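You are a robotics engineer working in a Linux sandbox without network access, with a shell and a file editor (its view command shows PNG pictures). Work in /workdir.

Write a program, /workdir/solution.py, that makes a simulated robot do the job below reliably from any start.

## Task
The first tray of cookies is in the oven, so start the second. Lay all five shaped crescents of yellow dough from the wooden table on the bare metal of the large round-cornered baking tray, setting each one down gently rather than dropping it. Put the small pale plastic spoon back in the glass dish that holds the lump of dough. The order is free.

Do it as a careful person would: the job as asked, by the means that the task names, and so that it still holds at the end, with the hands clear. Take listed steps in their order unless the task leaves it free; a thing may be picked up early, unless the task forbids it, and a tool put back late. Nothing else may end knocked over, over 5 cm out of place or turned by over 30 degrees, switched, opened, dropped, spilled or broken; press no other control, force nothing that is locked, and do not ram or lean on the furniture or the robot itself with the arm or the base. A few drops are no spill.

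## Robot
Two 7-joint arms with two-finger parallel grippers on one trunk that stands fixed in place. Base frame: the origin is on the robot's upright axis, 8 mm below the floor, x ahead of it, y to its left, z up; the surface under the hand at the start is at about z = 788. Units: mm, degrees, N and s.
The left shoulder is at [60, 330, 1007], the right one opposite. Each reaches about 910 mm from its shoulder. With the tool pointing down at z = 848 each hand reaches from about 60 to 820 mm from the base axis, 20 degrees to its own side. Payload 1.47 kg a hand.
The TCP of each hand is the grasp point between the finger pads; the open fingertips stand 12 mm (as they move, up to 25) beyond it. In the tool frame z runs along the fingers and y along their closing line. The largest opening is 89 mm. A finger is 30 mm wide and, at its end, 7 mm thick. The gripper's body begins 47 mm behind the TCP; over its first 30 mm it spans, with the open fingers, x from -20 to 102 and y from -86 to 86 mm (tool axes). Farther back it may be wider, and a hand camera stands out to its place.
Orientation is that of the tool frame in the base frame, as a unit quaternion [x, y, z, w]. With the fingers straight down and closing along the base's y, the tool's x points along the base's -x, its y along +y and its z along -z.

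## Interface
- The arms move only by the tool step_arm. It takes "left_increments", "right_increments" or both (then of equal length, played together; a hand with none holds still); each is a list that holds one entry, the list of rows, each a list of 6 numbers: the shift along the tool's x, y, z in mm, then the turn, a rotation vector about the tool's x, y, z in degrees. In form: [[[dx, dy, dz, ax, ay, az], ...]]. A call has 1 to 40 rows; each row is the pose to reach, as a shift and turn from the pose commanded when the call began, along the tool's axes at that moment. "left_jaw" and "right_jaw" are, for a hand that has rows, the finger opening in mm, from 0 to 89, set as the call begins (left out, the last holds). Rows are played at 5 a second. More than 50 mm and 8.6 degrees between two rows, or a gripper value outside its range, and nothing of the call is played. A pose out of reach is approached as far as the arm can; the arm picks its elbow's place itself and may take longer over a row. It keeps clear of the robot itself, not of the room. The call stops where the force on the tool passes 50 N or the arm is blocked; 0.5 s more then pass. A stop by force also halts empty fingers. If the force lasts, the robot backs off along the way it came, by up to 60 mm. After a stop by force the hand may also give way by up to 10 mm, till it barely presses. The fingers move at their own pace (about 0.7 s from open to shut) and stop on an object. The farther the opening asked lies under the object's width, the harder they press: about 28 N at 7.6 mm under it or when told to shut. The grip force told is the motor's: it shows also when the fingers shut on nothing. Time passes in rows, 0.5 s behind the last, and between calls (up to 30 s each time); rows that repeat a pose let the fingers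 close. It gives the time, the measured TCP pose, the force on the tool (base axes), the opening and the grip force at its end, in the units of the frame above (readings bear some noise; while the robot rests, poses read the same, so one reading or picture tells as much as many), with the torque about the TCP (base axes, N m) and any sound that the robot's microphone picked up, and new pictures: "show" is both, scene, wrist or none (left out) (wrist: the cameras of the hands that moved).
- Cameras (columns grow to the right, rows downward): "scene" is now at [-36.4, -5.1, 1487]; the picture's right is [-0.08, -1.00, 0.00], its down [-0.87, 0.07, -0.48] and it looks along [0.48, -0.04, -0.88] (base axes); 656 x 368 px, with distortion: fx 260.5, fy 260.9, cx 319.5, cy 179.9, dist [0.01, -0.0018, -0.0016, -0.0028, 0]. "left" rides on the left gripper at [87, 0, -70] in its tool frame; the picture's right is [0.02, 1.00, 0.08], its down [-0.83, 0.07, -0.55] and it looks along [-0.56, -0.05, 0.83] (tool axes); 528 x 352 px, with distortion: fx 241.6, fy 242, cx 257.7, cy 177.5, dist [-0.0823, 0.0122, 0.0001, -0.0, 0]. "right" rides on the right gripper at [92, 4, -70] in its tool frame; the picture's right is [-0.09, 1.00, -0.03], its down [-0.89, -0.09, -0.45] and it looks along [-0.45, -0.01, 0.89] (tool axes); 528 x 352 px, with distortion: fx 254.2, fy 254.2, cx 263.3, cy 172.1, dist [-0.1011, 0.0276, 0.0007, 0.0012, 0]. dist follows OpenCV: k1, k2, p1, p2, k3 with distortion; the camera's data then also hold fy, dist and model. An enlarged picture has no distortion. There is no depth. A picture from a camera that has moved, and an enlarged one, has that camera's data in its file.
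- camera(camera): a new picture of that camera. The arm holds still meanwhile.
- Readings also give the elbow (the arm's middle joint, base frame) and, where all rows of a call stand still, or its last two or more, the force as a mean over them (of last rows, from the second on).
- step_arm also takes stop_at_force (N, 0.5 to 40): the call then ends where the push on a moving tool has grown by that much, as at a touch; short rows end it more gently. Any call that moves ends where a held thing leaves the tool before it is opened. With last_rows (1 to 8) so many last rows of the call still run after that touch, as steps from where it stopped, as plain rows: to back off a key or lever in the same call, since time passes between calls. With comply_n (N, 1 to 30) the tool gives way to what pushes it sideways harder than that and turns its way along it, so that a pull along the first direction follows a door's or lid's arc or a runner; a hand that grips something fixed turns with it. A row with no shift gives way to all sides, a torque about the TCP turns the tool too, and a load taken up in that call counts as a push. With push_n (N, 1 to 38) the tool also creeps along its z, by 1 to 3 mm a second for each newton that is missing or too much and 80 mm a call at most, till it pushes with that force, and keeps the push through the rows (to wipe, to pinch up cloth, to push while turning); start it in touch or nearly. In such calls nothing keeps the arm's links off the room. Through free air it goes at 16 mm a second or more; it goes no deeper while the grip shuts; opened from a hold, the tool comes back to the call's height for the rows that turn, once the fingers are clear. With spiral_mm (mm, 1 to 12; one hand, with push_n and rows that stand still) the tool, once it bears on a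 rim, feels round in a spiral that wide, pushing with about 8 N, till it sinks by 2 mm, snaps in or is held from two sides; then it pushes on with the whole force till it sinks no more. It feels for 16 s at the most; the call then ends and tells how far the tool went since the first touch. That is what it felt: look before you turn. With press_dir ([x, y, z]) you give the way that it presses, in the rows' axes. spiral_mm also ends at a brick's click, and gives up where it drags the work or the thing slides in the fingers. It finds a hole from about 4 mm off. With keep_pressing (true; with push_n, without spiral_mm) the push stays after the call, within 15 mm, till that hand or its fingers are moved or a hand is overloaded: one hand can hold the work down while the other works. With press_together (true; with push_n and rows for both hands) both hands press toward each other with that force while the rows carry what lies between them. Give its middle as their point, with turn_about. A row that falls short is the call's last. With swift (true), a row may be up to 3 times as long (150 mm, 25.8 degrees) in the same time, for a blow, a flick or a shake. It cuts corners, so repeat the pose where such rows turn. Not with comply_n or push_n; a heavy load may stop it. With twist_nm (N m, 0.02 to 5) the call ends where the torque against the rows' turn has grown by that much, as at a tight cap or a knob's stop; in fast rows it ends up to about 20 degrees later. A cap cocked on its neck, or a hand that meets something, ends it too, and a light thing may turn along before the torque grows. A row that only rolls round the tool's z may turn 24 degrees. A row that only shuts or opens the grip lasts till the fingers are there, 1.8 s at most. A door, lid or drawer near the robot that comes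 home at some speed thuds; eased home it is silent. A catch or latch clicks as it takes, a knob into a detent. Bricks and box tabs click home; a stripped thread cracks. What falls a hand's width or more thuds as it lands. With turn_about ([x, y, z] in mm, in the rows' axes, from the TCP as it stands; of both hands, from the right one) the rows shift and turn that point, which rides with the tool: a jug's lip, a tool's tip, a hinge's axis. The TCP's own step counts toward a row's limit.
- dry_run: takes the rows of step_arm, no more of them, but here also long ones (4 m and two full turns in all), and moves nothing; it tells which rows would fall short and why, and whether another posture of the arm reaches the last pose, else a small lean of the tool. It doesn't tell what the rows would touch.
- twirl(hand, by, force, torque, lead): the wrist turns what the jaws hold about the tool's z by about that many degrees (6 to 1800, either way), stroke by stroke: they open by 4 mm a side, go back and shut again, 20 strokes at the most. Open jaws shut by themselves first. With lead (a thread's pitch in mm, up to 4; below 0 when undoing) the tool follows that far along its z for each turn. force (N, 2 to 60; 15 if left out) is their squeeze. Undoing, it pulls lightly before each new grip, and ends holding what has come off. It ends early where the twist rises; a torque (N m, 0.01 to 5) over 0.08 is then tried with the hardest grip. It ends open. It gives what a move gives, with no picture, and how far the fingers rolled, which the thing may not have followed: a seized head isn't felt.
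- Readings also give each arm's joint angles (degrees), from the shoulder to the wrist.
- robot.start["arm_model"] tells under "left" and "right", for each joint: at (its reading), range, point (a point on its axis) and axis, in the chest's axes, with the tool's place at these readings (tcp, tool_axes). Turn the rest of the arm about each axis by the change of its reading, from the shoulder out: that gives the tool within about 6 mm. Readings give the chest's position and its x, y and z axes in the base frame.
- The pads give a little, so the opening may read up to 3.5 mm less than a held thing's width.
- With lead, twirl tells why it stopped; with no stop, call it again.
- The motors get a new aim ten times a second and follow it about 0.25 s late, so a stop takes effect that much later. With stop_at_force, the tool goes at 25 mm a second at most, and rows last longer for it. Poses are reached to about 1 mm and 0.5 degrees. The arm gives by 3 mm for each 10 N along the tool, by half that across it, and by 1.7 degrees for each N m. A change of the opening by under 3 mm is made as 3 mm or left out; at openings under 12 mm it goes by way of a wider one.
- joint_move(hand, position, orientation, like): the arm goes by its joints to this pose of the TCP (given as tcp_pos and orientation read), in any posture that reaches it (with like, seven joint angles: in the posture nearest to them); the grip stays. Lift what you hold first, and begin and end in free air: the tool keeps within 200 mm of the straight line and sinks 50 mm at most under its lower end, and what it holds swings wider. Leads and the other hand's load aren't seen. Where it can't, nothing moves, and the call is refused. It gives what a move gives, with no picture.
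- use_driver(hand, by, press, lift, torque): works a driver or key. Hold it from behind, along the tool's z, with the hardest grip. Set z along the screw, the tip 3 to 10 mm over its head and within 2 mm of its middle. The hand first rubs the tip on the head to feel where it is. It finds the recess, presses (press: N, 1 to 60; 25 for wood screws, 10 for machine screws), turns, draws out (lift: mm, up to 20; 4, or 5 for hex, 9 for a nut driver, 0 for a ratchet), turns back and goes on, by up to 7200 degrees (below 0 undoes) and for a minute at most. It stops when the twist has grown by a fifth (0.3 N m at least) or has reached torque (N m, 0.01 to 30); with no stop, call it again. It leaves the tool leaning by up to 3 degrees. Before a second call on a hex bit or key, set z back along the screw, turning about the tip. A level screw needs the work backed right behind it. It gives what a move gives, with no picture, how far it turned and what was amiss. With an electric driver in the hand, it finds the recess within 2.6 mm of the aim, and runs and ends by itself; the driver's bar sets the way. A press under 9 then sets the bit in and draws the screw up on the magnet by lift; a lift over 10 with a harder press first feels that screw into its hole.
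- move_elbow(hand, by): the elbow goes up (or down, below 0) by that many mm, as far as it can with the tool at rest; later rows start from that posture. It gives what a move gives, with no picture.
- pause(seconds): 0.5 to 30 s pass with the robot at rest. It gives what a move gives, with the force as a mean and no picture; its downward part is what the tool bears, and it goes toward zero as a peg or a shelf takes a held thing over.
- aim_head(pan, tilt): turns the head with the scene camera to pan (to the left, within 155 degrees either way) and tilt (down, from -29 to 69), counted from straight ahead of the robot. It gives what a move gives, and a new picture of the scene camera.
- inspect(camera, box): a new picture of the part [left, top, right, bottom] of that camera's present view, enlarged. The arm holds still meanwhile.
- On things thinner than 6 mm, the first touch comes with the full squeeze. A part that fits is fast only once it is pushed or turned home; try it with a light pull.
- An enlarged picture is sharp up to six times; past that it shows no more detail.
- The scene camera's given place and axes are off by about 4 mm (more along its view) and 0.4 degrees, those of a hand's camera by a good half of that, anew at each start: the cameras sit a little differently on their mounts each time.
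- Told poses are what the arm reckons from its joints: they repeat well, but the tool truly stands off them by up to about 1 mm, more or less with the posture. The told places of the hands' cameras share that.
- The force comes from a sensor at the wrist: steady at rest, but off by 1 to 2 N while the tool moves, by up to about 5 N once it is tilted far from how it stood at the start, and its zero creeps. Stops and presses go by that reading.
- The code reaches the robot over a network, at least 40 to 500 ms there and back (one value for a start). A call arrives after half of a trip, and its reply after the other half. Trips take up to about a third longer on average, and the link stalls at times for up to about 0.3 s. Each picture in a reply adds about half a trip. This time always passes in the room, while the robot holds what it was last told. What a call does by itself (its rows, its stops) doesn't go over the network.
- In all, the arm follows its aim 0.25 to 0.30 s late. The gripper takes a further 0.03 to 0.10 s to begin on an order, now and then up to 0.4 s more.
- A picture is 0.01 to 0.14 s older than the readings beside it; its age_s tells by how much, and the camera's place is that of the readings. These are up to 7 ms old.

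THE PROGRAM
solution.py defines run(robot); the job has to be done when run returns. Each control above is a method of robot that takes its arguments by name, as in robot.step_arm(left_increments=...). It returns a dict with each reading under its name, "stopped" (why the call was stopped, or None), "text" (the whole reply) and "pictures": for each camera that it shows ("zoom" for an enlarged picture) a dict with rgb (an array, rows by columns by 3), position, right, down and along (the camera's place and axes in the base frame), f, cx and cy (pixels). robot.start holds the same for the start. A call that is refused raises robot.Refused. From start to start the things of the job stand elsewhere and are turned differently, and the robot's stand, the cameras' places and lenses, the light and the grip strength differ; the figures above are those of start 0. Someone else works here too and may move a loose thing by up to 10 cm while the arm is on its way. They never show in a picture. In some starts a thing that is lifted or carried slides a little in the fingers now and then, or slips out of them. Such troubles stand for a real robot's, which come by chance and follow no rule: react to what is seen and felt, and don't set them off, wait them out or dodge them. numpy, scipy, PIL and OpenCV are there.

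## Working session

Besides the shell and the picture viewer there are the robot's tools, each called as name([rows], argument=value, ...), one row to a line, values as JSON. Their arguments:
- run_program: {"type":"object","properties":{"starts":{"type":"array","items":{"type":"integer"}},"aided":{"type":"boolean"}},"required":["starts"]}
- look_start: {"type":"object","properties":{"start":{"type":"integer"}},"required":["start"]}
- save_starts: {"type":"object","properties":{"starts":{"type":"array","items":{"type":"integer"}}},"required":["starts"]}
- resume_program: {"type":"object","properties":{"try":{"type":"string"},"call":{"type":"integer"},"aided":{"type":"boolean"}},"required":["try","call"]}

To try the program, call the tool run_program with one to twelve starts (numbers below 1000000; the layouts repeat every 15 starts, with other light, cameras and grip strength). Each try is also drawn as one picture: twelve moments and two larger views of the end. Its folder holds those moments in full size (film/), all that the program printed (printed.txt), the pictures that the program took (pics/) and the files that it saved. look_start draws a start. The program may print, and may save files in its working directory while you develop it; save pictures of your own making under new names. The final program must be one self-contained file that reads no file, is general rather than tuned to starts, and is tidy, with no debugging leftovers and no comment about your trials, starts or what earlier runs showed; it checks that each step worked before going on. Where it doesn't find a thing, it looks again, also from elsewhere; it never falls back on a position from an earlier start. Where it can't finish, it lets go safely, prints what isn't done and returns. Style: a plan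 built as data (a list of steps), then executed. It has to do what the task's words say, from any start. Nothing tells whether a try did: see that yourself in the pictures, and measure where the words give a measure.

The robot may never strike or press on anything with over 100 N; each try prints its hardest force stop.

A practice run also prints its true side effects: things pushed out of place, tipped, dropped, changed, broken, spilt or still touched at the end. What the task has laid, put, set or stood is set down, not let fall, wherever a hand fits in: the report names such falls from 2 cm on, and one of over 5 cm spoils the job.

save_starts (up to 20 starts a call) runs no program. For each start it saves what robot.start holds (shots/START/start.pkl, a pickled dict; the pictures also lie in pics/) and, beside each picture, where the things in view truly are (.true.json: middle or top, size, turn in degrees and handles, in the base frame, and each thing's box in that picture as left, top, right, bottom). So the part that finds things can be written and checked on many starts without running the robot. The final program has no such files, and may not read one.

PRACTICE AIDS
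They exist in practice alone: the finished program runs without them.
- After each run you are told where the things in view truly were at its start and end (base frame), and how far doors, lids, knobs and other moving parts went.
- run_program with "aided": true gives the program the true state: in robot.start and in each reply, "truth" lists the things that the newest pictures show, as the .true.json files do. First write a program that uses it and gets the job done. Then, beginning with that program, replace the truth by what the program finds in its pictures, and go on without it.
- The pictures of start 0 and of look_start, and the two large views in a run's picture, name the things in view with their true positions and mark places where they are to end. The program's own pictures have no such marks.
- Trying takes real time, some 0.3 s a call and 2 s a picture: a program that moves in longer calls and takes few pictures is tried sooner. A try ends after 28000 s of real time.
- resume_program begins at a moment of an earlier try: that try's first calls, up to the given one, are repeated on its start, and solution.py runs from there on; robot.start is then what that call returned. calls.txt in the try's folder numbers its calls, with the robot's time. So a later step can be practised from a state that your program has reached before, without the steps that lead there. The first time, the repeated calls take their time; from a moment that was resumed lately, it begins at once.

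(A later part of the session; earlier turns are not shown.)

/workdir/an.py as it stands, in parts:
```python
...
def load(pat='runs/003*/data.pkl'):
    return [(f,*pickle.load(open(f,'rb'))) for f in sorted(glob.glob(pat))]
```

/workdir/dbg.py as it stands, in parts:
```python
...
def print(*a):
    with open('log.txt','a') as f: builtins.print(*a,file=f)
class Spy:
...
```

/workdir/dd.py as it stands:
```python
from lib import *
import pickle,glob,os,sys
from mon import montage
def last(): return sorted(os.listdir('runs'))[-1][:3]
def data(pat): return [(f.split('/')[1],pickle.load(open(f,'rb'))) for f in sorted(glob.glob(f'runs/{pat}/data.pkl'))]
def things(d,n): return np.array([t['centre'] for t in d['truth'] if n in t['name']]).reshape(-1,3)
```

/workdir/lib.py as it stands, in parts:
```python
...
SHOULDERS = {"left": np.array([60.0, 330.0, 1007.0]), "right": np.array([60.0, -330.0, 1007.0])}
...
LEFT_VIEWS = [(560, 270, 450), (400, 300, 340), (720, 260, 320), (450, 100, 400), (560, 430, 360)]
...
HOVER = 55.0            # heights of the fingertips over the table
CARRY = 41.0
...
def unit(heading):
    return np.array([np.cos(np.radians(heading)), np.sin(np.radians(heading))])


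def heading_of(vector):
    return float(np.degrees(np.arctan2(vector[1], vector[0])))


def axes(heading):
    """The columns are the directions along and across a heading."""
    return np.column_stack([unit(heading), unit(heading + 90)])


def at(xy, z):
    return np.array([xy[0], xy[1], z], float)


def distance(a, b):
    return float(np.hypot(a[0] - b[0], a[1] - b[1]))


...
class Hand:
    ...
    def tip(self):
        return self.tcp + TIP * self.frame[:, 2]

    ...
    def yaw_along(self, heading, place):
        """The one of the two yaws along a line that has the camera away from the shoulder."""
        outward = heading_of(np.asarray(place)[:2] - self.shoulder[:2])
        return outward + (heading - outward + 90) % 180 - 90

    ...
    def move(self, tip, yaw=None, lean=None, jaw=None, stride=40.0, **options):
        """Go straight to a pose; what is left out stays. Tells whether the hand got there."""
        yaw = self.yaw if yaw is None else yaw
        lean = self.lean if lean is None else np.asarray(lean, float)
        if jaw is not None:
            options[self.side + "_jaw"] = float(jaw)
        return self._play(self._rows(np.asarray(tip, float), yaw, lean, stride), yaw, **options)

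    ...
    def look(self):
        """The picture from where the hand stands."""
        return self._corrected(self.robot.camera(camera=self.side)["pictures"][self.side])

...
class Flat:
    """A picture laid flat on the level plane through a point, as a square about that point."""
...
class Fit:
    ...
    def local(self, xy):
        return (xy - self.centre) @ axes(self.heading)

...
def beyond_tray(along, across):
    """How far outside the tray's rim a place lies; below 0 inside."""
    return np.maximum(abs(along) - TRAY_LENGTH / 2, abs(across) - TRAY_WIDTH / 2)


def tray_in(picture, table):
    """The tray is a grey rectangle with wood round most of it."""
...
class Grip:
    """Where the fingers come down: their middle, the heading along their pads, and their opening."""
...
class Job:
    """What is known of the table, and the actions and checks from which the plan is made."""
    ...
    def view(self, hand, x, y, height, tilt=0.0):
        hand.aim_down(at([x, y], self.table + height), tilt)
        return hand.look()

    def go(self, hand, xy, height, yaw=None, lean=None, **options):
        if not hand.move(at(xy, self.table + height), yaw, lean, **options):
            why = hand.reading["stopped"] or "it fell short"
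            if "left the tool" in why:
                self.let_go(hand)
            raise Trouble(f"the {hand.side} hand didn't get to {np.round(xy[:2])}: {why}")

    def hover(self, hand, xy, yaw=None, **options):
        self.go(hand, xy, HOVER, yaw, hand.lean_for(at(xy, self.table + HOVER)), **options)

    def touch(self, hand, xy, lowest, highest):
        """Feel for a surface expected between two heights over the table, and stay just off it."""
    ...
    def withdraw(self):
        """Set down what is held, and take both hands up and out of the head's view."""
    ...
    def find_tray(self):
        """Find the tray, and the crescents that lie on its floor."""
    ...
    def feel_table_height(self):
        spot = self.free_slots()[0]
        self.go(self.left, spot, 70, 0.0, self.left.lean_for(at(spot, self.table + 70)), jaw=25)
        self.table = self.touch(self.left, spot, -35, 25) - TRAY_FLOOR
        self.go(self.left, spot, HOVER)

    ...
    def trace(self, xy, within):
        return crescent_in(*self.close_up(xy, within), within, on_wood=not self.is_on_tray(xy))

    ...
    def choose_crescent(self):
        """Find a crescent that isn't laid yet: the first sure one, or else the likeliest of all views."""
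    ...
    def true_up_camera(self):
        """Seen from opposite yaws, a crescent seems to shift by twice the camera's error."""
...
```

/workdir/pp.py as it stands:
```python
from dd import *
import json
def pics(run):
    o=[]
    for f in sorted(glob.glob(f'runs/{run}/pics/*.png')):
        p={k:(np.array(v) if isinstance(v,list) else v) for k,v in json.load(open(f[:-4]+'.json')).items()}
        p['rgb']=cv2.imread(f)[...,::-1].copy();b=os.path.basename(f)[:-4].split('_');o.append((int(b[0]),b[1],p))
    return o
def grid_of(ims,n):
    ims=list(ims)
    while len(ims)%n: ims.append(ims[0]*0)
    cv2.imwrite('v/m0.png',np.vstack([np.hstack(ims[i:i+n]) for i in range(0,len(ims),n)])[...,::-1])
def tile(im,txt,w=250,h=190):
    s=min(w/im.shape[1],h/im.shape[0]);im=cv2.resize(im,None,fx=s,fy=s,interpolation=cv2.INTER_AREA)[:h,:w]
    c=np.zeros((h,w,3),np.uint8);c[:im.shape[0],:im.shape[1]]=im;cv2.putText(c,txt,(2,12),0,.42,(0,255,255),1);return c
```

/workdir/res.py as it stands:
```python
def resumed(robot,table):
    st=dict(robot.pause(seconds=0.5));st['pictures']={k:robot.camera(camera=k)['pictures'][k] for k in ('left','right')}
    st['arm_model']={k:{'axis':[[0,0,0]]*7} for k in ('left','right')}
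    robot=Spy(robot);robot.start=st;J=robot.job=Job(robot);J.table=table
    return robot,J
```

View /workdir/v/m0.png

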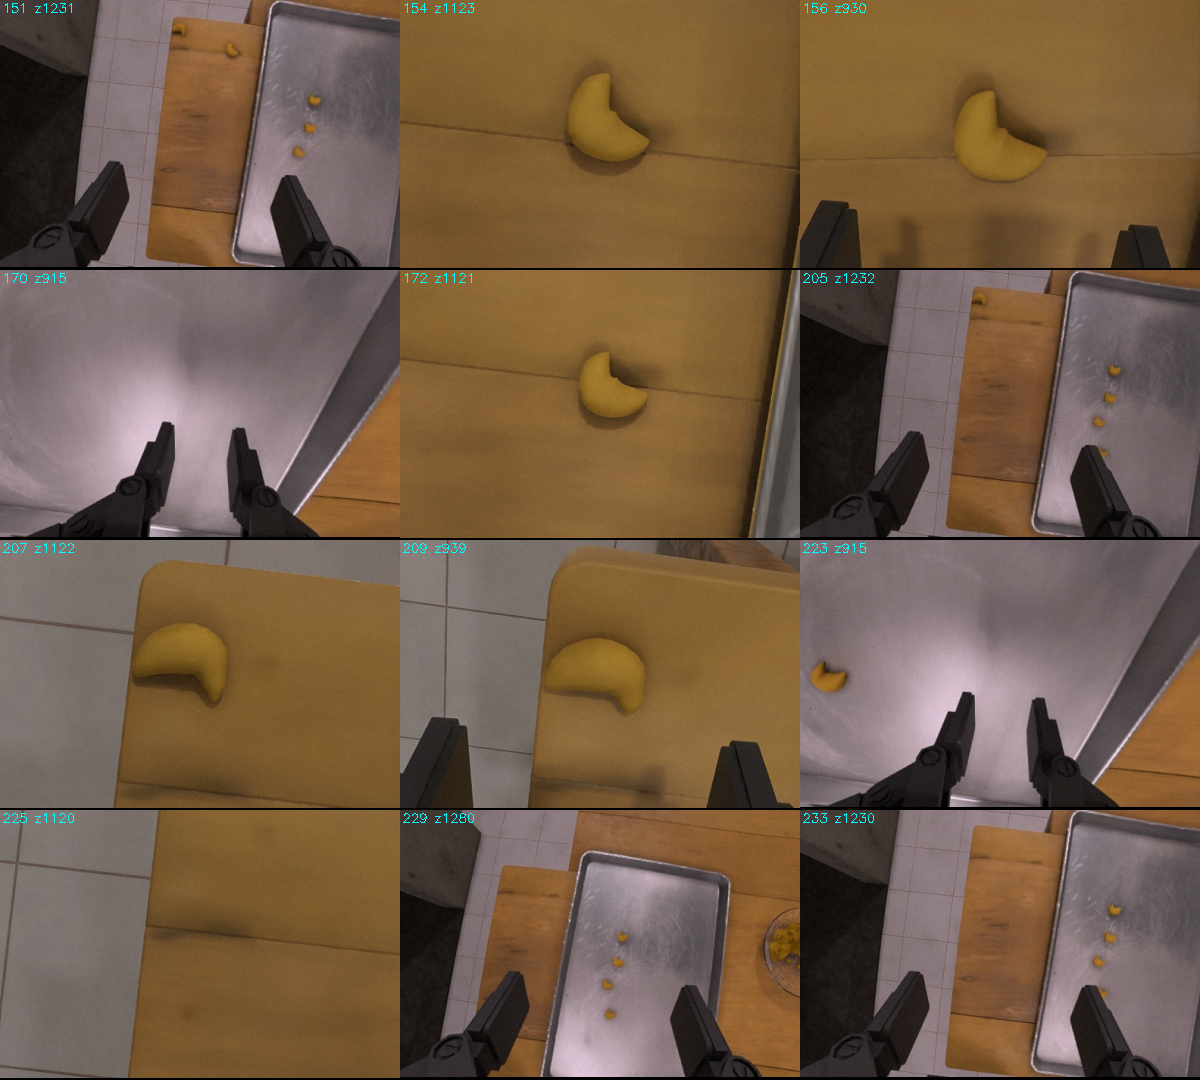

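```bash
cd /workdir && sed -n 168,190p runs/044_start726/calls.txt; cat res.py dbg.py build.sh ex23.py; cat src/c_see.py
```

```text
168 285.7 s camera
169 287.8 s step_arm
170 287.9 s camera
171 290.6 s step_arm
172 290.7 s camera
173 294.5 s step_arm
174 294.6 s inspect
175 297.4 s step_arm
176 297.6 s inspect
177 299.6 s step_arm
178 301.5 s step_arm
179 305.6 s step_arm
180 306.4 s step_arm
181 307.3 s step_arm
182 310.4 s step_arm
183 311.4 s step_arm
184 312.3 s step_arm
185 314.3 s step_arm
186 315.5 s step_arm
187 320.7 s step_arm
188 320.8 s camera
189 324.4 s step_arm
190 324.5 s inspect
def resumed(robot,table):
    st=dict(robot.pause(seconds=0.5));st['pictures']={k:robot.camera(camera=k)['pictures'][k] for k in ('left','right')}
    st['arm_model']={k:{'axis':[[0,0,0]]*7} for k in ('left','right')}
    robot=Spy(robot);robot.start=st;J=robot.job=Job(robot);J.table=table
    return robot,J

# ---- debug harness
import builtins,pickle,sys,traceback
def print(*a):
    with open('log.txt','a') as f: builtins.print(*a,file=f)
class Spy:
    def __init__(s,r): s.r=r;s.start=r.start;s.Refused=r.Refused;s.D=[];s.job=None;s.truth=[];s.tag=None
    def __getattr__(s,n):
        def f(**k):
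            o=getattr(s.r,n)(**k)
            if o.get('stopped') and 'feel_down' not in [x.name for x in traceback.extract_stack()]: print('STOP',o['stopped'][:150])
            for c,p in (o.get('pictures') or {}).items():
                st=[x.name for x in traceback.extract_stack()][:-1];s.truth=o.get('truth',[])
                h=getattr(s.job,k.get('camera','left'),s.job.left)
                s.D.append(dict(stack=st[-5:],cam=k.get('camera',c),zoom=c=='zoom',p=dict(p),truth=s.truth,z0=s.job.table,tip=h.tip,frame=h.frame,w=h.opening,clock=max(s.job.left.reading['clock'],s.job.right.reading['clock']),tag=s.tag))
            return o
        return f
cat src/[a-d]_*.py > lib.py
if [ "$1" = final ]; then cp lib.py solution.py; else cat lib.py dbg.py spy.py > solution.py; fi
python -c "import solution"
def run(robot):
    robot,J=resumed(robot,787.0);L=J.left
    try:
        J.withdraw();J.find_tray();robot.tag='c';J.clean_fingers();print(J.count_laid());robot.tag=None;print(J.all_lie_flat());J.withdraw()
    except Exception: print(traceback.format_exc()[-300:])
    pickle.dump([d for d in robot.D if d['tag']],open('data.pkl','wb'))


# ---------------------------------------------------------------- seeing

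YELLOW_WEIGHTS = (0.0, 1.5)     # in some light the dough is no yellower than the wood
PALE_WEIGHT = -10.0


def grid(half, step):
    offsets = step * np.arange(-round(half / step), round(half / step) + 1)
    return np.stack(np.meshgrid(offsets, offsets), axis=-1)


class Flat:
    """A picture laid flat on the level plane through a point, as a square about that point."""

    def __init__(self, picture, point, half, step):
        self.step = step
        self.xy = point[:2] + grid(half, step)
        pixels = project(picture, np.insert(self.xy, 2, point[2], axis=2)).astype(np.float32)
        smooth = cv2.GaussianBlur(picture["rgb"].astype(np.float32), (0, 0), 0.7)
        self.rgb = cv2.GaussianBlur(cv2.remap(smooth, pixels, None, cv2.INTER_LINEAR), (0, 0), 1.0)
        self.yellow = (self.rgb[..., 1] - self.rgb[..., 2]) / (self.rgb[..., 1] + 8)

    def disc(self, diameter):
        size = 2 * round(diameter / self.step / 2) + 1
        return cv2.getStructuringElement(cv2.MORPH_ELLIPSE, (size, size))

    def edges(self, weight, faint):
        """Arrows toward what is brighter and, by weight, yellower; of unit length unless the slope is faint."""
        cue = np.log(self.rgb[..., :2].mean(axis=-1) + 8) + weight * self.yellow
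        slope = np.stack(np.gradient(cue, self.step)[::-1], axis=-1)
        return slope / np.sqrt((slope ** 2).sum(axis=-1, keepdims=True) + faint ** 2)

    def sample(self, values, xy):
        return cv2.remap(values, np.float32((xy - self.xy[0, 0]) / self.step), None, cv2.INTER_LINEAR)

    def patches(self, level, least_area, most_area):
        """The places covered by each patch of such a size that is yellower than level."""
        mask = cv2.morphologyEx(np.uint8(self.yellow > level), cv2.MORPH_OPEN, self.disc(6))
        _, labels, stats, _ = cv2.connectedComponentsWithStats(mask)
        areas = stats[:, cv2.CC_STAT_AREA] * self.step ** 2
        return [self.xy[labels == label] for label in range(1, len(areas)) if least_area < areas[label] < most_area]


@dataclass
class Fit:
    """Where a shape lies, and how well it fits there."""
    centre: np.ndarray
    heading: float
    score: float

    def local(self, xy):
        return (xy - self.centre) @ axes(self.heading)

    def place(self, along, across):
        return self.centre + axes(self.heading) @ [along, across]


def best_of(fits):
    return max(fits, key=lambda fit: fit.score, default=Fit(np.zeros(2), 0.0, 0.0))


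def fit_shape(flat, cue, shape, reach, headings):
    """Fit a shape, given as pairs of regions: in each pair the cue is to be higher in the first."""
    fits = []
    for heading in headings:
        along, across = np.moveaxis(grid(reach, flat.step) @ axes(heading), -1, 0)
        kernels = [np.float32(high / high.sum() - low / low.sum()) for high, low in shape(along, across)]
        score = np.min([cv2.filter2D(cue, -1, kernel, borderType=cv2.BORDER_CONSTANT) for kernel in kernels], axis=0)
        fits.append(Fit(flat.xy.reshape(-1, 2)[score.argmax()], float(heading), float(score.max())))
    return best_of(fits)


def inward(outline):
    """The inward normals of an outline that runs anticlockwise."""
    way = np.roll(outline, -1, axis=0) - np.roll(outline, 1, axis=0)
    return way @ axes(90).T / np.linalg.norm(way, axis=1, keepdims=True)


def match_outline(flat, edges, outline, headings, allowed=True):
    """The allowed places where edges run along an outline, the best first."""
    size, margin = len(edges), int(np.linalg.norm(outline, axis=1).max() / flat.step) + 1
    padded = np.pad(np.moveaxis(edges, -1, 0), ((0, 0), (margin, margin), (margin, margin)))
    scores = np.zeros((len(headings), size, size), np.float32)
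    for score, heading in zip(scores, headings):
        turned = outline @ axes(heading).T
        for (column, row), normal in zip(np.rint(turned / flat.step).astype(int) + margin, np.float32(inward(turned))):
            window = padded[:, row:row + size, column:column + size]
            score += normal[0] * window[0] + normal[1] * window[1]
    best = scores.max(axis=0) / len(outline) * allowed
    peaks = np.argwhere((best == maximum_filter(best, int(36 / flat.step))) & (best > 0))
    fits = [Fit(flat.xy[row, column], headings[scores[:, row, column].argmax()], best[row, column])
            for row, column in peaks]
    return sorted(fits, key=lambda fit: -fit.score)


def beyond_tray(along, across):
    """How far outside the tray's rim a place lies; below 0 inside."""
    return np.maximum(abs(along) - TRAY_LENGTH / 2, abs(across) - TRAY_WIDTH / 2)


def tray_in(picture, table):
    """The tray is a grey rectangle with wood round most of it."""
    def shape(along, across):
        out = beyond_tray(along, across)
        around = (out > 0) & (out < 50)
        return [(around, out < 0), (around, (out < 0) & (out > -50))]

    flat = Flat(picture, at(TABLE_MIDDLE, table + TRAY_HEIGHT), 800, 8.0)
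    rough = fit_shape(flat, flat.yellow, shape, 440, np.arange(-90, 90, 3))
    flat = Flat(picture, at(rough.centre, table + TRAY_HEIGHT), 460, 3.0)
    return fit_shape(flat, flat.yellow, shape, 440, rough.heading + np.arange(-2, 2.5, 0.5))


def dish_in(picture, near, table):
    """The dish is a ring that is paler inside than outside. Its heading points from the lump to the free side."""
    flat = Flat(picture, at(near, table + DISH_HEIGHT), 2 * DISH_RADIUS + 15, 1.5)
    edges = flat.edges(PALE_WEIGHT, 0.03)
    circle = DISH_RADIUS * unit(np.arange(0, 360, 3)).T
    rim = best_of(fit for size in np.arange(0.92, 1.085, 0.01)
                  for fit in match_outline(flat, edges, size * circle, [0]))
    within = np.linalg.norm(flat.xy - rim.centre, axis=-1) < 0.9 * DISH_RADIUS
    level = np.percentile(flat.yellow[within], [45, 88]).mean()
    lump = cv2.morphologyEx((within & (flat.yellow > level)).astype(np.uint8), cv2.MORPH_OPEN, flat.disc(18))
    reach = ((flat.xy[lump > 0] - rim.centre) @ unit(np.arange(360))).max(axis=0, initial=-DISH_RADIUS)
    return Fit(rim.centre, float(reach.argmin()), rim.score if lump.any() else 0.0)


def dishes_in(picture, point, table):
    """The rings round all patches as large as the lump, or as half of it: the spoon may lie across it."""
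    flat = Flat(picture, at(point, table + LUMP_HEIGHT), 400, 2.0)
    lumps = []
    for level in np.arange(0.3, 0.9, 0.03):
        for patch in flat.patches(level, 4500, 17000):
            if not is_near(patch.mean(axis=0), lumps, 40):
                lumps.append(patch.mean(axis=0))
    return [dish for lump in lumps if distance((dish := dish_in(picture, lump, table)).centre, lump) < 70]


def dish_has_stayed(dish, before, now, table):
    """Whether lump and glass show where they did before, left and right of the fingers and what these hold."""
    point = at(dish.centre, table + LUMP_HEIGHT)
    old, new = (Flat(picture, point, DISH_RADIUS, 2.0) for picture in (before, now))
    within = np.linalg.norm(new.xy - dish.centre, axis=-1) < DISH_RADIUS
    aside = abs((np.insert(new.xy, 2, point[2], axis=2) - now["position"]) @ now["right"]) > 38
    shown = within & aside & (cv2.erode(new.rgb[..., 0], new.disc(12)) > 0)
    return np.corrcoef(old.yellow[shown], new.yellow[shown])[0, 1] > 0.55


def spoon_by_side(flat, headings):
    """A spoon along the table's edge shows one side only: a pale bar with a bowl at its front, against wood."""
    end, neck = 66, 28

    def left_side(along, across):
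        out = np.maximum(abs(along) - end, across - np.interp(along, *SPOON_SIDE[::-1].T))
        inside, around = (across >= 0) & (out < 0), (across >= 0) & (out >= 0) & (out < 9)
        tail, waist, bowl = along < -neck, abs(along) <= neck, along > neck
        bulge = bowl & inside & (across > 5)
        return [(tail & inside, around & (along < -end) & (across < 7)), (tail & inside, tail & around),
                (waist & inside, waist & around), (bulge, waist & around), (bulge, bowl & around)]

    def right_side(along, across):
        return left_side(along, -across)

    ground = np.median(flat.yellow[flat.yellow >= 0.5 * np.percentile(flat.yellow, 98)])
    pale = np.clip((0.85 * ground - flat.yellow) / (0.25 * ground), 0, 1)
    return best_of(fit_shape(flat, pale, side, end + 15, headings) for side in (left_side, right_side))


def spoon_by_outline(flat, headings, allowed=True):
    corners = np.vstack([SPOON_SIDE, SPOON_SIDE[::-1] * [1, -1]])
    outline = np.linspace(corners, np.roll(corners, -1, axis=0), 3, endpoint=False, axis=1).reshape(-1, 2)
    edges = flat.edges(PALE_WEIGHT, 0.1)
    return best_of(fit for size in (0.94, 1.0, 1.06)
                   for fit in match_outline(flat, edges, size * outline, headings, allowed))


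def spoons_in(flat, headings):
    return [spoon_by_outline(flat, headings), spoon_by_side(flat, headings)]


def spoon_near(guess, picture, table):
    """What is most like the spoon about a guess, either way round, in a closer picture."""
    flat = Flat(picture, at(guess.centre, table + SPOON_WAIST), 100, 1.0)
    fits = spoons_in(flat, guess.heading + np.r_[-10:11:2, 170:191:2])
    return best_of(fit for fit in fits if distance(fit.centre, guess.centre) < 25)


def spoon_within(dish, picture, table):
    """What is most like the spoon well within the dish's rim."""
    flat = Flat(picture, at(dish.centre, table + 20), DISH_RADIUS + 30, 1.2)
    within = np.linalg.norm(flat.xy - dish.centre, axis=-1) < 0.7 * DISH_RADIUS
    return spoon_by_outline(flat, np.arange(0, 360, 2), within)


def likely_crescents(picture, point, table):
    """The places in a whole picture that are worth a closer look, the likeliest first."""
    flat = Flat(picture, at(point, table + CRESCENT_WAIST), 360, 1.3)
    yellow = cv2.erode(flat.yellow, flat.disc(10)) > 0.3
    fits = []
    for weight, outline in product(YELLOW_WEIGHTS, (CRESCENT, BENT)):
        fits += match_outline(flat, flat.edges(weight, 0.01), outline[::2], np.arange(0, 360, 10), yellow)
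    places = []
    for fit in sorted(fits, key=lambda fit: -fit.score):
        if fit.score > 0.6 and not is_near(fit.centre, places, 20):
            places.append(fit.centre)
    return places


@dataclass
class Crescent:
    outline: np.ndarray
    heading: float      # from horn to horn
    score: float
    on_edge: bool = False

    @property
    def centre(self):
        return self.outline.mean(axis=0)


def trace_crescent(picture, point, within, outlines, headings):
    """Lay outlines on the edges near a point and let them cling to these. Gives the best."""
    coarse, fine = (Flat(picture, point, within + 24, step) for step in (0.8, 0.4))
    allowed = (np.linalg.norm(coarse.xy - point[:2], axis=-1) < within) & (coarse.yellow > 0.3)
    shifts = np.arange(-2, 2.1, 0.2)
    traced = []
    for weight in YELLOW_WEIGHTS:
        rough, strong, faint = coarse.edges(weight, 0.02), fine.edges(weight, 0.15), fine.edges(weight, 0.02)
        for model in outlines:
            centred = model - model.mean(axis=0)
            for fit in match_outline(coarse, rough, centred, headings, allowed)[:1]:
                outline = fit.centre + centred @ axes(fit.heading).T
                for _ in range(3):
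                    normals = inward(outline)[:, None]
                    pull = (fine.sample(strong, outline[:, None] + shifts[:, None] * normals) * normals).sum(axis=-1)
                    pull = gaussian_filter1d(pull, 2, axis=0, mode="wrap")
                    shift = shifts[np.argmax(pull - 0.03 * shifts ** 2, axis=1)]
                    outline = outline + gaussian_filter1d(shift[:, None] * normals[:, 0], 2, axis=0, mode="wrap")
                clinging = (fine.sample(faint, outline[None])[0] * inward(outline)).sum(axis=-1).mean()
                traced.append(Crescent(outline, fit.heading, (fit.score + 2 * clinging) / 3))
    return max(traced, key=lambda crescent: crescent.score, default=Crescent(point[:2] + CRESCENT, 0.0, 0.0))


def crescent_in(picture, point, within, on_wood):
    """What is most like a crescent near a point, be it lying or on edge."""
    lying = trace_crescent(picture, point, within, LYING, range(0, 360, 5))
    standing = trace_crescent(picture, point, within, ON_EDGE, range(0, 180, 5))
    standing.on_edge = True
    standing.score -= 0.12 if on_wood else 0.04     # a plain oval also fits a knot, or half a crescent
    return best_of([lying, standing])
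```

```bash
cd /workdir && cp solution.py final_c.py && cp -r src src_v44 && cat > solution.py <<'E'
def run(robot):
    s=robot.start
    print(s['left_tcp_pos'],s['left_width'],s['left_wrist_force'],s['stopped'],[l for l in s['text'].split('\n') if 'sound' in l.lower() or 'heard' in l.lower()])
    robot.camera(camera='left')
E
```

```text
(no output)
```

resume_program(try="044_start726", call=182)

```text
start 726: the program ran to its end; ended at 311 s after 1 calls; force stops 0; side effects: crescent is still touched; picture: runs/045_start726/film.png
truly, at the start (base frame, mm): dough crescent middle [278.0, 282.0, 788.0]; round-cornered baking tray middle [567.0, -32.0, 797.0], turned -95.0 degrees; dough crescent middle [414.0, 237.0, 788.0]; dough crescent middle [763.0, 222.0, 788.0]; dough crescent middle [808.0, 346.0, 788.0]; dough crescent middle [347.0, 229.0, 788.0]; plastic spoon middle [413.0, -561.0, 784.0], turned 29.0 degrees; glass dish middle [658.0, -446.0, 804.0], turned -14.0 degrees
truly, at the end (base frame, mm): dough crescent middle [596.0, 25.0, 791.0]; round-cornered baking tray middle [567.0, -32.0, 797.0], turned -95.0 degrees; dough crescent middle [661.0, 20.0, 791.0]; dough crescent middle [467.0, 36.0, 791.0]; dough crescent middle [758.0, 346.0, 788.0]; dough crescent middle [539.0, 48.0, 791.0]; plastic spoon middle [413.0, -561.0, 784.0], turned 29.0 degrees; glass dish middle [658.0, -446.0, 804.0], turned -14.0 degrees; mixer speed slider middle [634.0, -689.0, 936.0], slid to 0.0 (shut 0.0, open 24.0); dough bit middle [626.0, -461.0, 792.0]; dough bit middle [638.0, -429.0, 791.0]; dough lump middle [683.0, -447.0, 802.0]; hand mixer middle [605.0, -691.0, 857.0], turned -88.0 degrees
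truly, parts that move: mixer speed slider slides from 0 (shut) to 24 (open) mm: 0 at the start, 0 to 0 on the way, 0 at the end
[775.2, 345.4, 811.7] 12.4 [0.5, 1.1, 0.8] None []
```

```bash
cd /workdir && ls runs/045_start726/pics | tail -3; cp runs/045_start726/pics/$(ls runs/045_start726/pics | grep png | tail -1) v/m0.png
```

```text
218_left.json
218_left.png
```

View /workdir/v/m0.png

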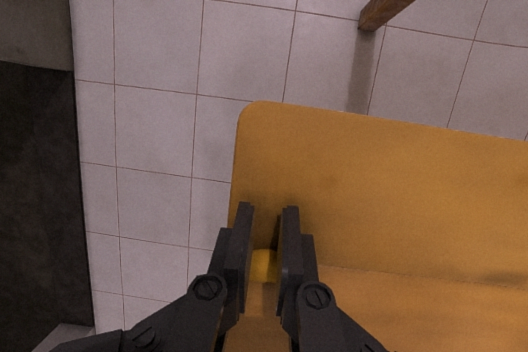

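resume_program(try="044_start726", call=184)

```text
start 726: the program ran to its end; ended at 312 s after 1 calls; force stops 0; side effects: crescent is still touched; picture: runs/046_start726/film.png
truly, at the start (base frame, mm): dough crescent middle [278.0, 282.0, 788.0]; round-cornered baking tray middle [567.0, -32.0, 797.0], turned -95.0 degrees; dough crescent middle [414.0, 237.0, 788.0]; dough crescent middle [763.0, 222.0, 788.0]; dough crescent middle [808.0, 346.0, 788.0]; dough crescent middle [347.0, 229.0, 788.0]; plastic spoon middle [413.0, -561.0, 784.0], turned 29.0 degrees; glass dish middle [658.0, -446.0, 804.0], turned -14.0 degrees
truly, at the end (base frame, mm): dough crescent middle [596.0, 25.0, 791.0]; round-cornered baking tray middle [567.0, -32.0, 797.0], turned -95.0 degrees; dough crescent middle [661.0, 20.0, 791.0]; dough crescent middle [467.0, 36.0, 791.0]; dough crescent middle [765.0, 349.0, 788.0]; dough crescent middle [539.0, 48.0, 791.0]; plastic spoon middle [413.0, -561.0, 784.0], turned 29.0 degrees; glass dish middle [658.0, -446.0, 804.0], turned -14.0 degrees; mixer speed slider middle [634.0, -689.0, 936.0], slid to 0.0 (shut 0.0, open 24.0); dough bit middle [626.0, -461.0, 792.0]; dough bit middle [638.0, -429.0, 791.0]; dough lump middle [683.0, -447.0, 802.0]; hand mixer middle [605.0, -691.0, 857.0], turned -88.0 degrees
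truly, parts that move: mixer speed slider slides from 0 (shut) to 24 (open) mm: 0 at the start, 0 to 0 on the way, 0 at the end
[784.2, 345.3, 813.6] 12.4 [0.8, 1.0, 0.3] None []
```

resume_program(try="044_start726", call=186)

```text
start 726: the program ran to its end; ended at 316 s after 1 calls; force stops 0; side effects: crescent on the floor; crescent was dropped, not set down; picture: runs/047_start726/film.png
truly, at the start (base frame, mm): dough crescent middle [278.0, 282.0, 788.0]; round-cornered baking tray middle [567.0, -32.0, 797.0], turned -95.0 degrees; dough crescent middle [414.0, 237.0, 788.0]; dough crescent middle [763.0, 222.0, 788.0]; dough crescent middle [808.0, 346.0, 788.0]; dough crescent middle [347.0, 229.0, 788.0]; plastic spoon middle [413.0, -561.0, 784.0], turned 29.0 degrees; glass dish middle [658.0, -446.0, 804.0], turned -14.0 degrees
truly, at the end (base frame, mm): dough crescent middle [596.0, 25.0, 791.0]; round-cornered baking tray middle [567.0, -32.0, 797.0], turned -95.0 degrees; dough crescent middle [661.0, 20.0, 791.0]; dough crescent middle [467.0, 36.0, 791.0]; dough crescent middle [785.0, 407.0, 9.0]; dough crescent middle [539.0, 48.0, 791.0]; plastic spoon middle [413.0, -561.0, 784.0], turned 29.0 degrees; glass dish middle [658.0, -446.0, 804.0], turned -14.0 degrees; mixer speed slider middle [634.0, -689.0, 936.0], slid to 0.0 (shut 0.0, open 24.0); dough bit middle [626.0, -461.0, 792.0]; dough bit middle [638.0, -429.0, 791.0]; dough lump middle [683.0, -447.0, 802.0]; hand mixer middle [605.0, -691.0, 857.0], turned -88.0 degrees
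truly, parts that move: mixer speed slider slides from 0 (shut) to 24 (open) mm: 0 at the start, 0 to 0 on the way, 0 at the end
[789.8, 344.9, 848.3] 12.4 [0.6, 0.4, 0.4] None []
```

```bash
cd /workdir && sh build.sh final && ls shots | wc -l && ls shots/6 shots/6/pics && cat > t51.py <<'E'
import glob,json,pickle,numpy as np,cv2
from lib import *
from pp import grid_of,tile
T=[]
for s in sorted(int(x.split('/')[1]) for x in glob.glob('shots/*')):
    tr={}
    for f in glob.glob(f'shots/{s}/pics/*.true.json'):
        j=json.load(open(f))
        for t in (j if isinstance(j,list) else j.get('things',j)):
            c=t.get('centre') or t.get('middle')
            if c: tr[(t['name'],round(c[0]),round(c[1]))]=t
    st=pickle.load(open(f'shots/{s}/start.pkl','rb'))
    p=st['pictures']['scene']
    if s>=15: continue
    tray=tray_in(p,785)
    cs=[np.array(k[1:],float) for k in tr if 'cres' in k[0]]
    print(s,round(tray.heading),[(round(beyond_tray(*tray.local(c))),round(max(0,distance(c,SHOULDERS['left'])-712))) for c in cs])
    fl=Flat(p,at([560,250],785),380,2.5);im=np.uint8(np.clip(fl.rgb*1.3,0,255)).copy()
    for c in cs: cv2.circle(im,tuple(int(v) for v in (c-fl.xy[0,0])/2.5),7,(255,0,0),1)
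    cv2.circle(im,tuple(int(v) for v in (SHOULDERS['left'][:2]-fl.xy[0,0])/2.5),int(712/2.5),(0,255,0),1)
    T.append(tile(im[30:-30],str(s),280,225))
grid_of(T,5)
E
python t51.py
```

```text
60
shots/6:
pics
start.pkl

shots/6/pics:
000_left.json
000_left.png
000_left.true.json
000_right.json
000_right.png
000_right.true.json
000_scene.json
000_scene.png
000_scene.true.json
0 6 [(172, 0), (73, 0), (31, 0), (81, 0), (167, 0)]
1 8 [(187, 0), (173, 0), (57, 0), (187, 0), (168, 0)]
2 10 [(162, 0), (47, 0), (90, 0), (138, 0), (107, 0)]
3 2 [(163, 0), (37, 0), (175, 0), (165, 0), (113, 0)]
4 6 [(147, 0), (98, 0), (116, 0), (141, 0), (169, 0)]
5 9 [(91, 0), (147, 0), (119, 0), (34, 0), (159, 0)]
6 -4 [(86, 0), (52, 0), (64, 0), (191, 36), (39, 0)]
7 8 [(141, 0), (105, 0), (130, 0), (206, 0), (181, 0)]
8 0 [(168, 0), (90, 0), (89, 37), (140, 24), (107, 0)]
9 -2 [(198, 0), (124, 0), (77, 70), (39, 0), (137, 0)]
10 6 [(131, 0), (64, 0), (110, 0), (118, 0), (172, 0)]
11 -4 [(158, 0), (175, 0), (46, 0), (166, 0), (169, 0)]
12 7 [(177, 0), (70, 0), (174, 0), (101, 0), (93, 0)]
13 -2 [(88, 0), (153, 0), (69, 65), (131, 4), (86, 0)]
14 -4 [(168, 0), (137, 0), (46, 0), (47, 0), (163, 0)]
```

View /workdir/v/m0.png

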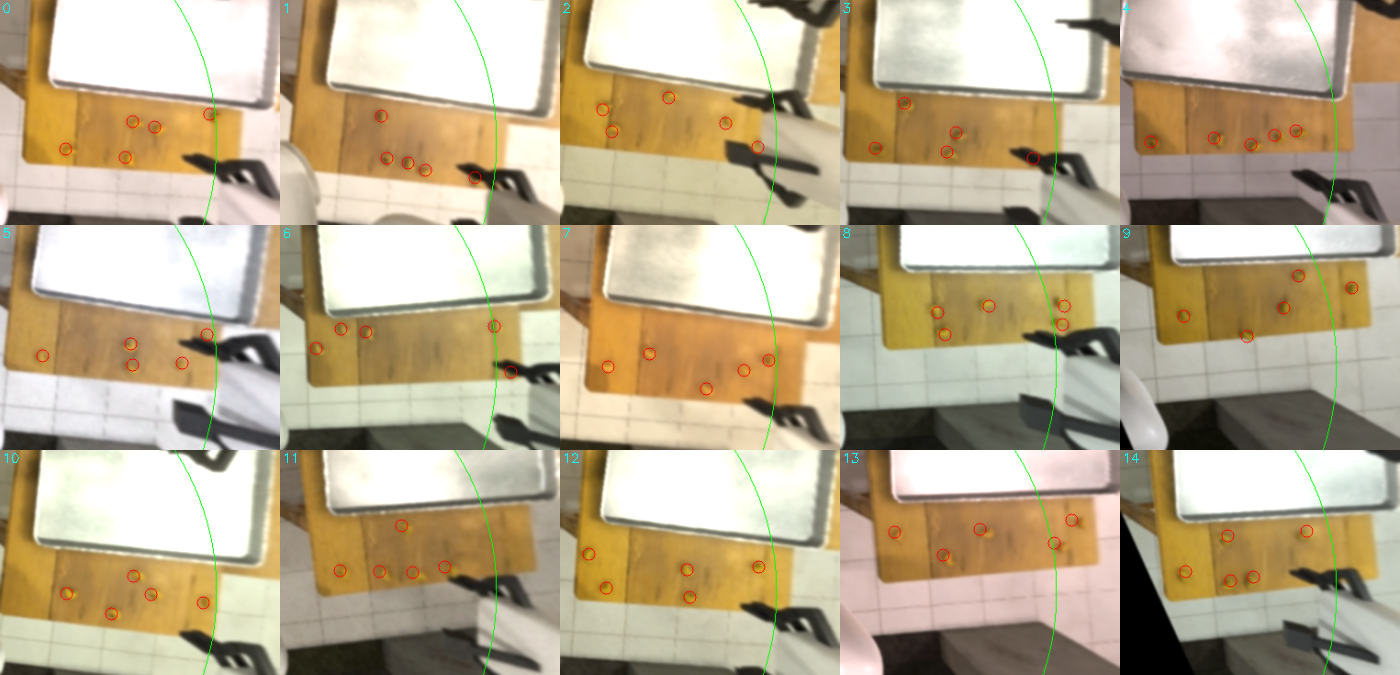

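```bash
cd /workdir && cat > ex24.py <<'E'
def run(robot):
    robot,J=resumed(robot,782.5);L=J.left
    def where(t):
        L.look();c=[np.round(x['centre'],1) for x in robot.truth if 'cres' in x['name'] and x['centre'][1]>200]
        print(t,np.round(L.tip,1),round(L.opening),c,L.reading['stopped'])
    where('0');p=L.tip.copy()
    VAR
E
mk(){ sed "s|VAR|$1|" ex24.py > /tmp/e.py; cat lib.py dbg.py res.py /tmp/e.py | sed 's/^def print(\*a):/def print_(*a):/' > solution.py; }
mk "L.move(p+[0,0,-1.6]);where('down');L.move(p+[9,0,-1.6],stride=5);where('back');L.move(p+[16,0,-1.6],stride=5);where('back2')"; declare -f mk > mk.sh
```

```text
(no output)
```

resume_program(try="044_start726", call=182, aided=true)

```text
start 726: the program ran to its end; ended at 316 s after 10 calls; force stops 0; side effects: the hand isn't clear of crescent; picture: runs/048_start726/film.png
truly, at the start (base frame, mm): dough crescent middle [278.0, 282.0, 788.0]; round-cornered baking tray middle [567.0, -32.0, 797.0], turned -95.0 degrees; dough crescent middle [414.0, 237.0, 788.0]; dough crescent middle [763.0, 222.0, 788.0]; dough crescent middle [808.0, 346.0, 788.0]; dough crescent middle [347.0, 229.0, 788.0]; plastic spoon middle [413.0, -561.0, 784.0], turned 29.0 degrees; glass dish middle [658.0, -446.0, 804.0], turned -14.0 degrees
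truly, at the end (base frame, mm): dough crescent middle [596.0, 25.0, 791.0]; round-cornered baking tray middle [567.0, -32.0, 797.0], turned -95.0 degrees; dough crescent middle [661.0, 20.0, 791.0]; dough crescent middle [467.0, 36.0, 791.0]; dough crescent middle [759.0, 346.0, 788.0]; dough crescent middle [539.0, 48.0, 791.0]; plastic spoon middle [413.0, -561.0, 784.0], turned 29.0 degrees; glass dish middle [658.0, -446.0, 804.0], turned -14.0 degrees; mixer speed slider middle [634.0, -689.0, 936.0], slid to 0.0 (shut 0.0, open 24.0); dough bit middle [626.0, -461.0, 792.0]; dough bit middle [638.0, -429.0, 791.0]; dough lump middle [683.0, -447.0, 802.0]; hand mixer middle [605.0, -691.0, 857.0], turned -88.0 degrees
truly, parts that move: mixer speed slider slides from 0 (shut) to 24 (open) mm: 0 at the start, 0 to 0 on the way, 0 at the end
0 [782.1 345.5 787.2] 12 [array([758., 346., 788.])] None
down [782.  345.5 785.8] 12 [array([758., 346., 788.])] None
back [791.  345.6 785.7] 12 [array([759., 346., 788.])] None
back2 [798.1 345.6 785.6] 12 [array([759., 346., 788.])] None
```

```bash
cd /workdir && . ./mk.sh && mk "L.move(p+[0,0,0]);where('down');L.move(p+[9,0,0],stride=5);where('back');L.move(p+[16,0,0],stride=5);where('back2');L.move(p+[22,0,-1.6],stride=5);where('back3');L.move(p+[28,0,-1.6],stride=5);where('back4')"
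```

```text
(no output)
```

resume_program(try="044_start726", call=182, aided=true)

```text
start 726: the program ran to its end; ended at 318 s after 14 calls; force stops 0; side effects: none; picture: runs/049_start726/film.png
truly, at the start (base frame, mm): dough crescent middle [278.0, 282.0, 788.0]; round-cornered baking tray middle [567.0, -32.0, 797.0], turned -95.0 degrees; dough crescent middle [414.0, 237.0, 788.0]; dough crescent middle [763.0, 222.0, 788.0]; dough crescent middle [808.0, 346.0, 788.0]; dough crescent middle [347.0, 229.0, 788.0]; plastic spoon middle [413.0, -561.0, 784.0], turned 29.0 degrees; glass dish middle [658.0, -446.0, 804.0], turned -14.0 degrees
truly, at the end (base frame, mm): dough crescent middle [596.0, 25.0, 791.0]; round-cornered baking tray middle [567.0, -32.0, 797.0], turned -95.0 degrees; dough crescent middle [661.0, 20.0, 791.0]; dough crescent middle [467.0, 36.0, 791.0]; dough crescent middle [762.0, 347.0, 788.0]; dough crescent middle [539.0, 48.0, 791.0]; plastic spoon middle [413.0, -561.0, 784.0], turned 29.0 degrees; glass dish middle [658.0, -446.0, 804.0], turned -14.0 degrees; mixer speed slider middle [634.0, -689.0, 936.0], slid to 0.0 (shut 0.0, open 24.0); dough bit middle [626.0, -461.0, 792.0]; dough bit middle [638.0, -429.0, 791.0]; dough lump middle [683.0, -447.0, 802.0]; hand mixer middle [605.0, -691.0, 857.0], turned -88.0 degrees
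truly, parts that move: mixer speed slider slides from 0 (shut) to 24 (open) mm: 0 at the start, 0 to 0 on the way, 0 at the end
0 [782.1 345.5 787.2] 12 [array([758., 346., 788.])] None
down [782.1 345.5 787.2] 12 [array([758., 346., 788.])] None
back [791.1 345.5 787.3] 12 [array([762., 347., 788.])] None
back2 [798.  345.6 787.4] 12 [array([762., 347., 788.])] None
back3 [804.  345.3 785.7] 12 [array([762., 347., 788.])] None
back4 [810.  345.7 785.6] 12 [array([762., 347., 788.])] None
```

```bash
cd /workdir && cat > ex25.py <<'E'
def run(robot):
    robot=Spy(robot);J=robot.job=Job(robot);L=J.left;R=[]
    rng=np.random.default_rng(int(robot.start['left_tcp_pos'][0]*10))
    def cs(): return [np.array(t['centre'],float) for t in robot.truth if 'cres' in t['name']]
    def near(p):
        c=cs();return min(c,key=lambda q:distance(q,p)) if c else np.zeros(3)
    try:
        J.withdraw();J.find_tray();J.feel_table_height();J.choose_crescent();J.true_up_camera()
        J.view(L,*LEFT_VIEWS[0]);C=cs()
        for n in range(21):
            for _ in range(4000):
                i=rng.integers(len(C));h=rng.uniform(-180,180);c=C[i]
                path=[c[:2]+t*unit(h) for t in np.arange(-55,81,10)]
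                if c[2]<J.table+8.5 and all(40<beyond_tray(*J.tray.local(p))<165 and 330<p[0]<700 for p in path) and all(distance(p,o)>42 for p in path for j,o in enumerate(C) if j!=i): break
            else: break
            try:
                J.go(L,L.tip,HOVER+10);J.hover(L,c[:2],0,jaw=55)
                J.crescent=cr=J.trace(c[:2],10);v=VARS[n%len(VARS)]
                hollow=unit(cr.heading+90-h);ext=((cr.centre-cr.outline)@unit(h)).max()
                if v in 'AB':
                    aside,op=(10*hollow[1],2) if hollow[0]<-.8 else (0,13)
                    g=Grip(cr.centre+axes(h)@[-ext-22,aside],h,op)
                else:
                    g=Grip(cr.centre+axes(h)@[-ext-17,0],h+90,2)
                J.go(L,g.centre,HOVER,L.yaw_along(g.heading,g.centre),-10*unit(h),jaw=g.opening)
                z=J.touch(L,g.centre,-5,24)+1.5
                for part in (0,60): L.move(at(g.centre+part*unit(h),z),stride=5,stop_at_force=7)
                L.look();p1=near(c[:2]+50*unit(h));e=L.tip[:2].copy()
                if v=='A': way=[(9,z),(9,z+2)]
                else: way=[(0,z-1.3),(18,z-1.3),(18,z+2)]
                for b,l in way: L.move(at(e-b*unit(h),l),stride=5)
                L.look();p2=near(p1)
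                L.move(at(L.tip,J.table+CARRY),stride=5);L.move(at(L.tip,J.table+CARRY),stride=5);L.look();p3=near(p2)
                R.append(dict(v=v,hol=heading_of(hollow),push=(p1-c)[:2]@axes(h),z1=p1[2]-J.table,follow=(p2-p1)[:2]@axes(h),z2=p2[2]-J.table,rise=distance(p3,p2),z3=p3[2]-J.table))
                C[i]=p3
                if p3[2]>J.table+20: break
            except Trouble as t: print(str(t)[:110])
    except Exception: print(traceback.format_exc()[-300:])
    pickle.dump(R,open('data.pkl','wb'))
    robot.aim_head(pan=120,tilt=-20)
    for h in (L,J.right): h.move(h.shoulder+[500,0,250],0,[30,0]);h.move(h.shoulder+[650,0,450],0,[110,0])
    L.look()
VARS='ABC'
E
cat lib.py dbg.py ex25.py > solution.py; cat > t52.py <<'E'
import glob,pickle,sys,numpy as np
R=[r for g in sys.argv[1:] for f in glob.glob(f'runs/{g}_*/data.pkl') for r in pickle.load(open(f,'rb'))]
for v in sorted({r['v'] for r in R}):
    S=[r for r in R if r['v']==v]
    print(v,len(S),'push',np.round(np.mean([r['push'][0] for r in S])),'side',np.round(np.percentile([abs(r['push'][1]) for r in S],[50,90,100])),'short',sum(r['push'][0]<35 for r in S),'follow>3',sum(np.hypot(*r['follow'])>3 for r in S),'rise>2',sum(r['rise']>2 for r in S),'up',sum(r['z3']>8.5 for r in S))
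    for r in S:
        if r['rise']>2 or r['z3']>8.5 or r['push'][0]<35 or r['push'][0]>65: print('    ',round(r['hol']),np.round(r['push']),round(r['z1']),np.round(r['follow']),round(r['z2']),round(r['rise']),round(r['z3']))
E
```

```text
(no output)
```

run_program(starts=[0,2,5,7,8,10,12,13], aided=true)

```text
start 0: the program ran to its end; ended at 398 s after 224 calls; force stops 0; side effects: none; picture: runs/050_start0/film.png
truly, at the start (base frame, mm): dough crescent middle [520.0, 373.0, 794.0]; round-cornered baking tray middle [607.0, 6.0, 803.0], turned -84.0 degrees; dough crescent middle [541.0, 276.0, 794.0]; dough crescent middle [751.0, 257.0, 794.0]; dough crescent middle [601.0, 291.0, 794.0]; dough crescent middle [359.0, 350.0, 794.0]; plastic spoon middle [332.0, -398.0, 790.0], turned -85.0 degrees; glass dish middle [535.0, -388.0, 810.0], turned -72.0 degrees; dough bit middle [506.0, -369.0, 798.0]; dough bit middle [540.0, -362.0, 797.0]; dough lump middle [548.0, -410.0, 808.0]
truly, at the end (base frame, mm): dough crescent middle [369.0, 312.0, 795.0]; dough crescent middle [359.0, 350.0, 794.0]

start 2: the program ran to its end; ended at 341 s after 240 calls; force stops 0; side effects: none; picture: runs/050_start2/film.png
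truly, at the start (base frame, mm): dough crescent middle [322.0, 303.0, 791.0]; round-cornered baking tray middle [551.0, -17.0, 801.0], turned -81.0 degrees; dough crescent middle [476.0, 212.0, 791.0]; dough crescent middle [631.0, 282.0, 791.0]; dough crescent middle [719.0, 345.0, 791.0]; dough crescent middle [295.0, 243.0, 791.0]; plastic spoon middle [316.0, -455.0, 788.0], turned -91.0 degrees; glass dish middle [541.0, -422.0, 807.0], turned -80.0 degrees
truly, at the end (base frame, mm): dough crescent middle [653.0, 348.0, 791.0]

start 5: the program ran to its end; ended at 342 s after 191 calls; force stops 0; side effects: crescent is still touched; picture: runs/050_start5/film.png
truly, at the start (base frame, mm): dough crescent middle [537.0, 269.0, 777.0]; round-cornered baking tray middle [578.0, -32.0, 787.0], turned -82.0 degrees; dough crescent middle [541.0, 327.0, 777.0]; dough crescent middle [676.0, 320.0, 777.0]; dough crescent middle [743.0, 244.0, 777.0]; dough crescent middle [296.0, 300.0, 777.0]; plastic spoon middle [345.0, -408.0, 773.0], turned 136.0 degrees; glass dish middle [599.0, -432.0, 793.0], turned -44.0 degrees; dough bit middle [590.0, -407.0, 780.0]; dough bit middle [564.0, -429.0, 781.0]; dough lump middle [621.0, -445.0, 791.0]
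truly, at the end (base frame, mm): dough crescent middle [714.0, 329.0, 1460.0]

start 7: the program ran to its end; ended at 146 s after 91 calls; force stops 0; side effects: none; picture: runs/050_start7/film.png
truly, at the start (base frame, mm): dough crescent middle [680.0, 340.0, 790.0]; round-cornered baking tray middle [606.0, -12.0, 799.0], turned 97.0 degrees; dough crescent middle [749.0, 313.0, 790.0]; dough crescent middle [423.0, 295.0, 789.0]; dough crescent middle [578.0, 392.0, 790.0]; dough crescent middle [312.0, 332.0, 790.0]; plastic spoon middle [331.0, -486.0, 786.0], turned -85.0 degrees; glass dish middle [575.0, -383.0, 806.0], turned -87.0 degrees; dough bit middle [553.0, -356.0, 794.0]; dough bit middle [587.0, -358.0, 793.0]; dough lump middle [582.0, -407.0, 804.0]
truly, at the end (base frame, mm): dough crescent middle [445.0, 320.0, 793.0]

start 8: the program ran to its end; ended at 242 s after 158 calls; force stops 0; side effects: none; picture: runs/050_start8/film.png
truly, at the start (base frame, mm): dough crescent middle [467.0, 244.0, 778.0]; round-cornered baking tray middle [637.0, -124.0, 788.0], turned -90.0 degrees; dough crescent middle [585.0, 166.0, 778.0]; dough crescent middle [791.0, 165.0, 778.0]; dough crescent middle [787.0, 216.0, 778.0]; dough crescent middle [445.0, 183.0, 778.0]; plastic spoon middle [400.0, -514.0, 775.0], turned 50.0 degrees; glass dish middle [649.0, -492.0, 794.0], turned 16.0 degrees; dough bit middle [622.0, -486.0, 782.0]; dough lump middle [671.0, -479.0, 792.0]; dough bit middle [628.0, -520.0, 783.0]
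truly, at the end (base frame, mm): dough crescent middle [666.0, 215.0, 778.0]

start 10: the program ran to its end; ended at 557 s after 374 calls; force stops 0; side effects: none; picture: runs/050_start10/film.png
truly, at the start (base frame, mm): dough crescent middle [360.0, 337.0, 794.0]; round-cornered baking tray middle [567.0, 30.0, 803.0], turned 95.0 degrees; dough crescent middle [544.0, 288.0, 794.0]; dough crescent middle [592.0, 338.0, 793.0]; dough crescent middle [733.0, 360.0, 794.0]; dough crescent middle [483.0, 390.0, 794.0]; plastic spoon middle [328.0, -541.0, 790.0], turned -68.0 degrees; glass dish middle [567.0, -366.0, 810.0], turned -66.0 degrees; dough bit middle [536.0, -349.0, 798.0]; dough bit middle [568.0, -339.0, 797.0]; dough lump middle [582.0, -386.0, 808.0]
truly, at the end (base frame, mm): dough crescent middle [360.0, 337.0, 794.0]; dough crescent middle [435.0, 311.0, 793.0]

start 12: the program ran to its end; ended at 357 s after 257 calls; force stops 0; side effects: none; picture: runs/050_start12/film.png
truly, at the start (base frame, mm): dough crescent middle [307.0, 320.0, 786.0]; round-cornered baking tray middle [600.0, -26.0, 795.0], turned -83.0 degrees; dough crescent middle [720.0, 263.0, 786.0]; dough crescent middle [533.0, 345.0, 786.0]; dough crescent middle [525.0, 270.0, 786.0]; dough crescent middle [258.0, 229.0, 786.0]; plastic spoon middle [339.0, -330.0, 782.0], turned -1.0 degrees; glass dish middle [618.0, -466.0, 802.0], turned -64.0 degrees
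truly, at the end (base frame, mm): round-cornered baking tray middle [600.0, -26.0, 795.0], turned -83.0 degrees; dough crescent middle [371.0, 208.0, 786.0]
truly, parts that move: mixer speed slider slides from 0 (shut) to 24 (open) mm: 0 at the start, 0 to 0 on the way, 0 at the end

start 13: the program ran to its end; ended at 460 s after 291 calls; force stops 0; side effects: none; picture: runs/050_start13/film.png
truly, at the start (base frame, mm): dough crescent middle [562.0, 162.0, 793.0]; round-cornered baking tray middle [594.0, -132.0, 802.0], turned -92.0 degrees; dough crescent middle [460.0, 231.0, 793.0]; dough crescent middle [812.0, 135.0, 793.0]; dough crescent middle [764.0, 198.0, 793.0]; dough crescent middle [329.0, 169.0, 793.0]; plastic spoon middle [288.0, -369.0, 789.0], turned -33.0 degrees; glass dish middle [662.0, -554.0, 809.0], turned -57.0 degrees
truly, at the end (base frame, mm): dough crescent middle [524.0, 251.0, 792.0]
```

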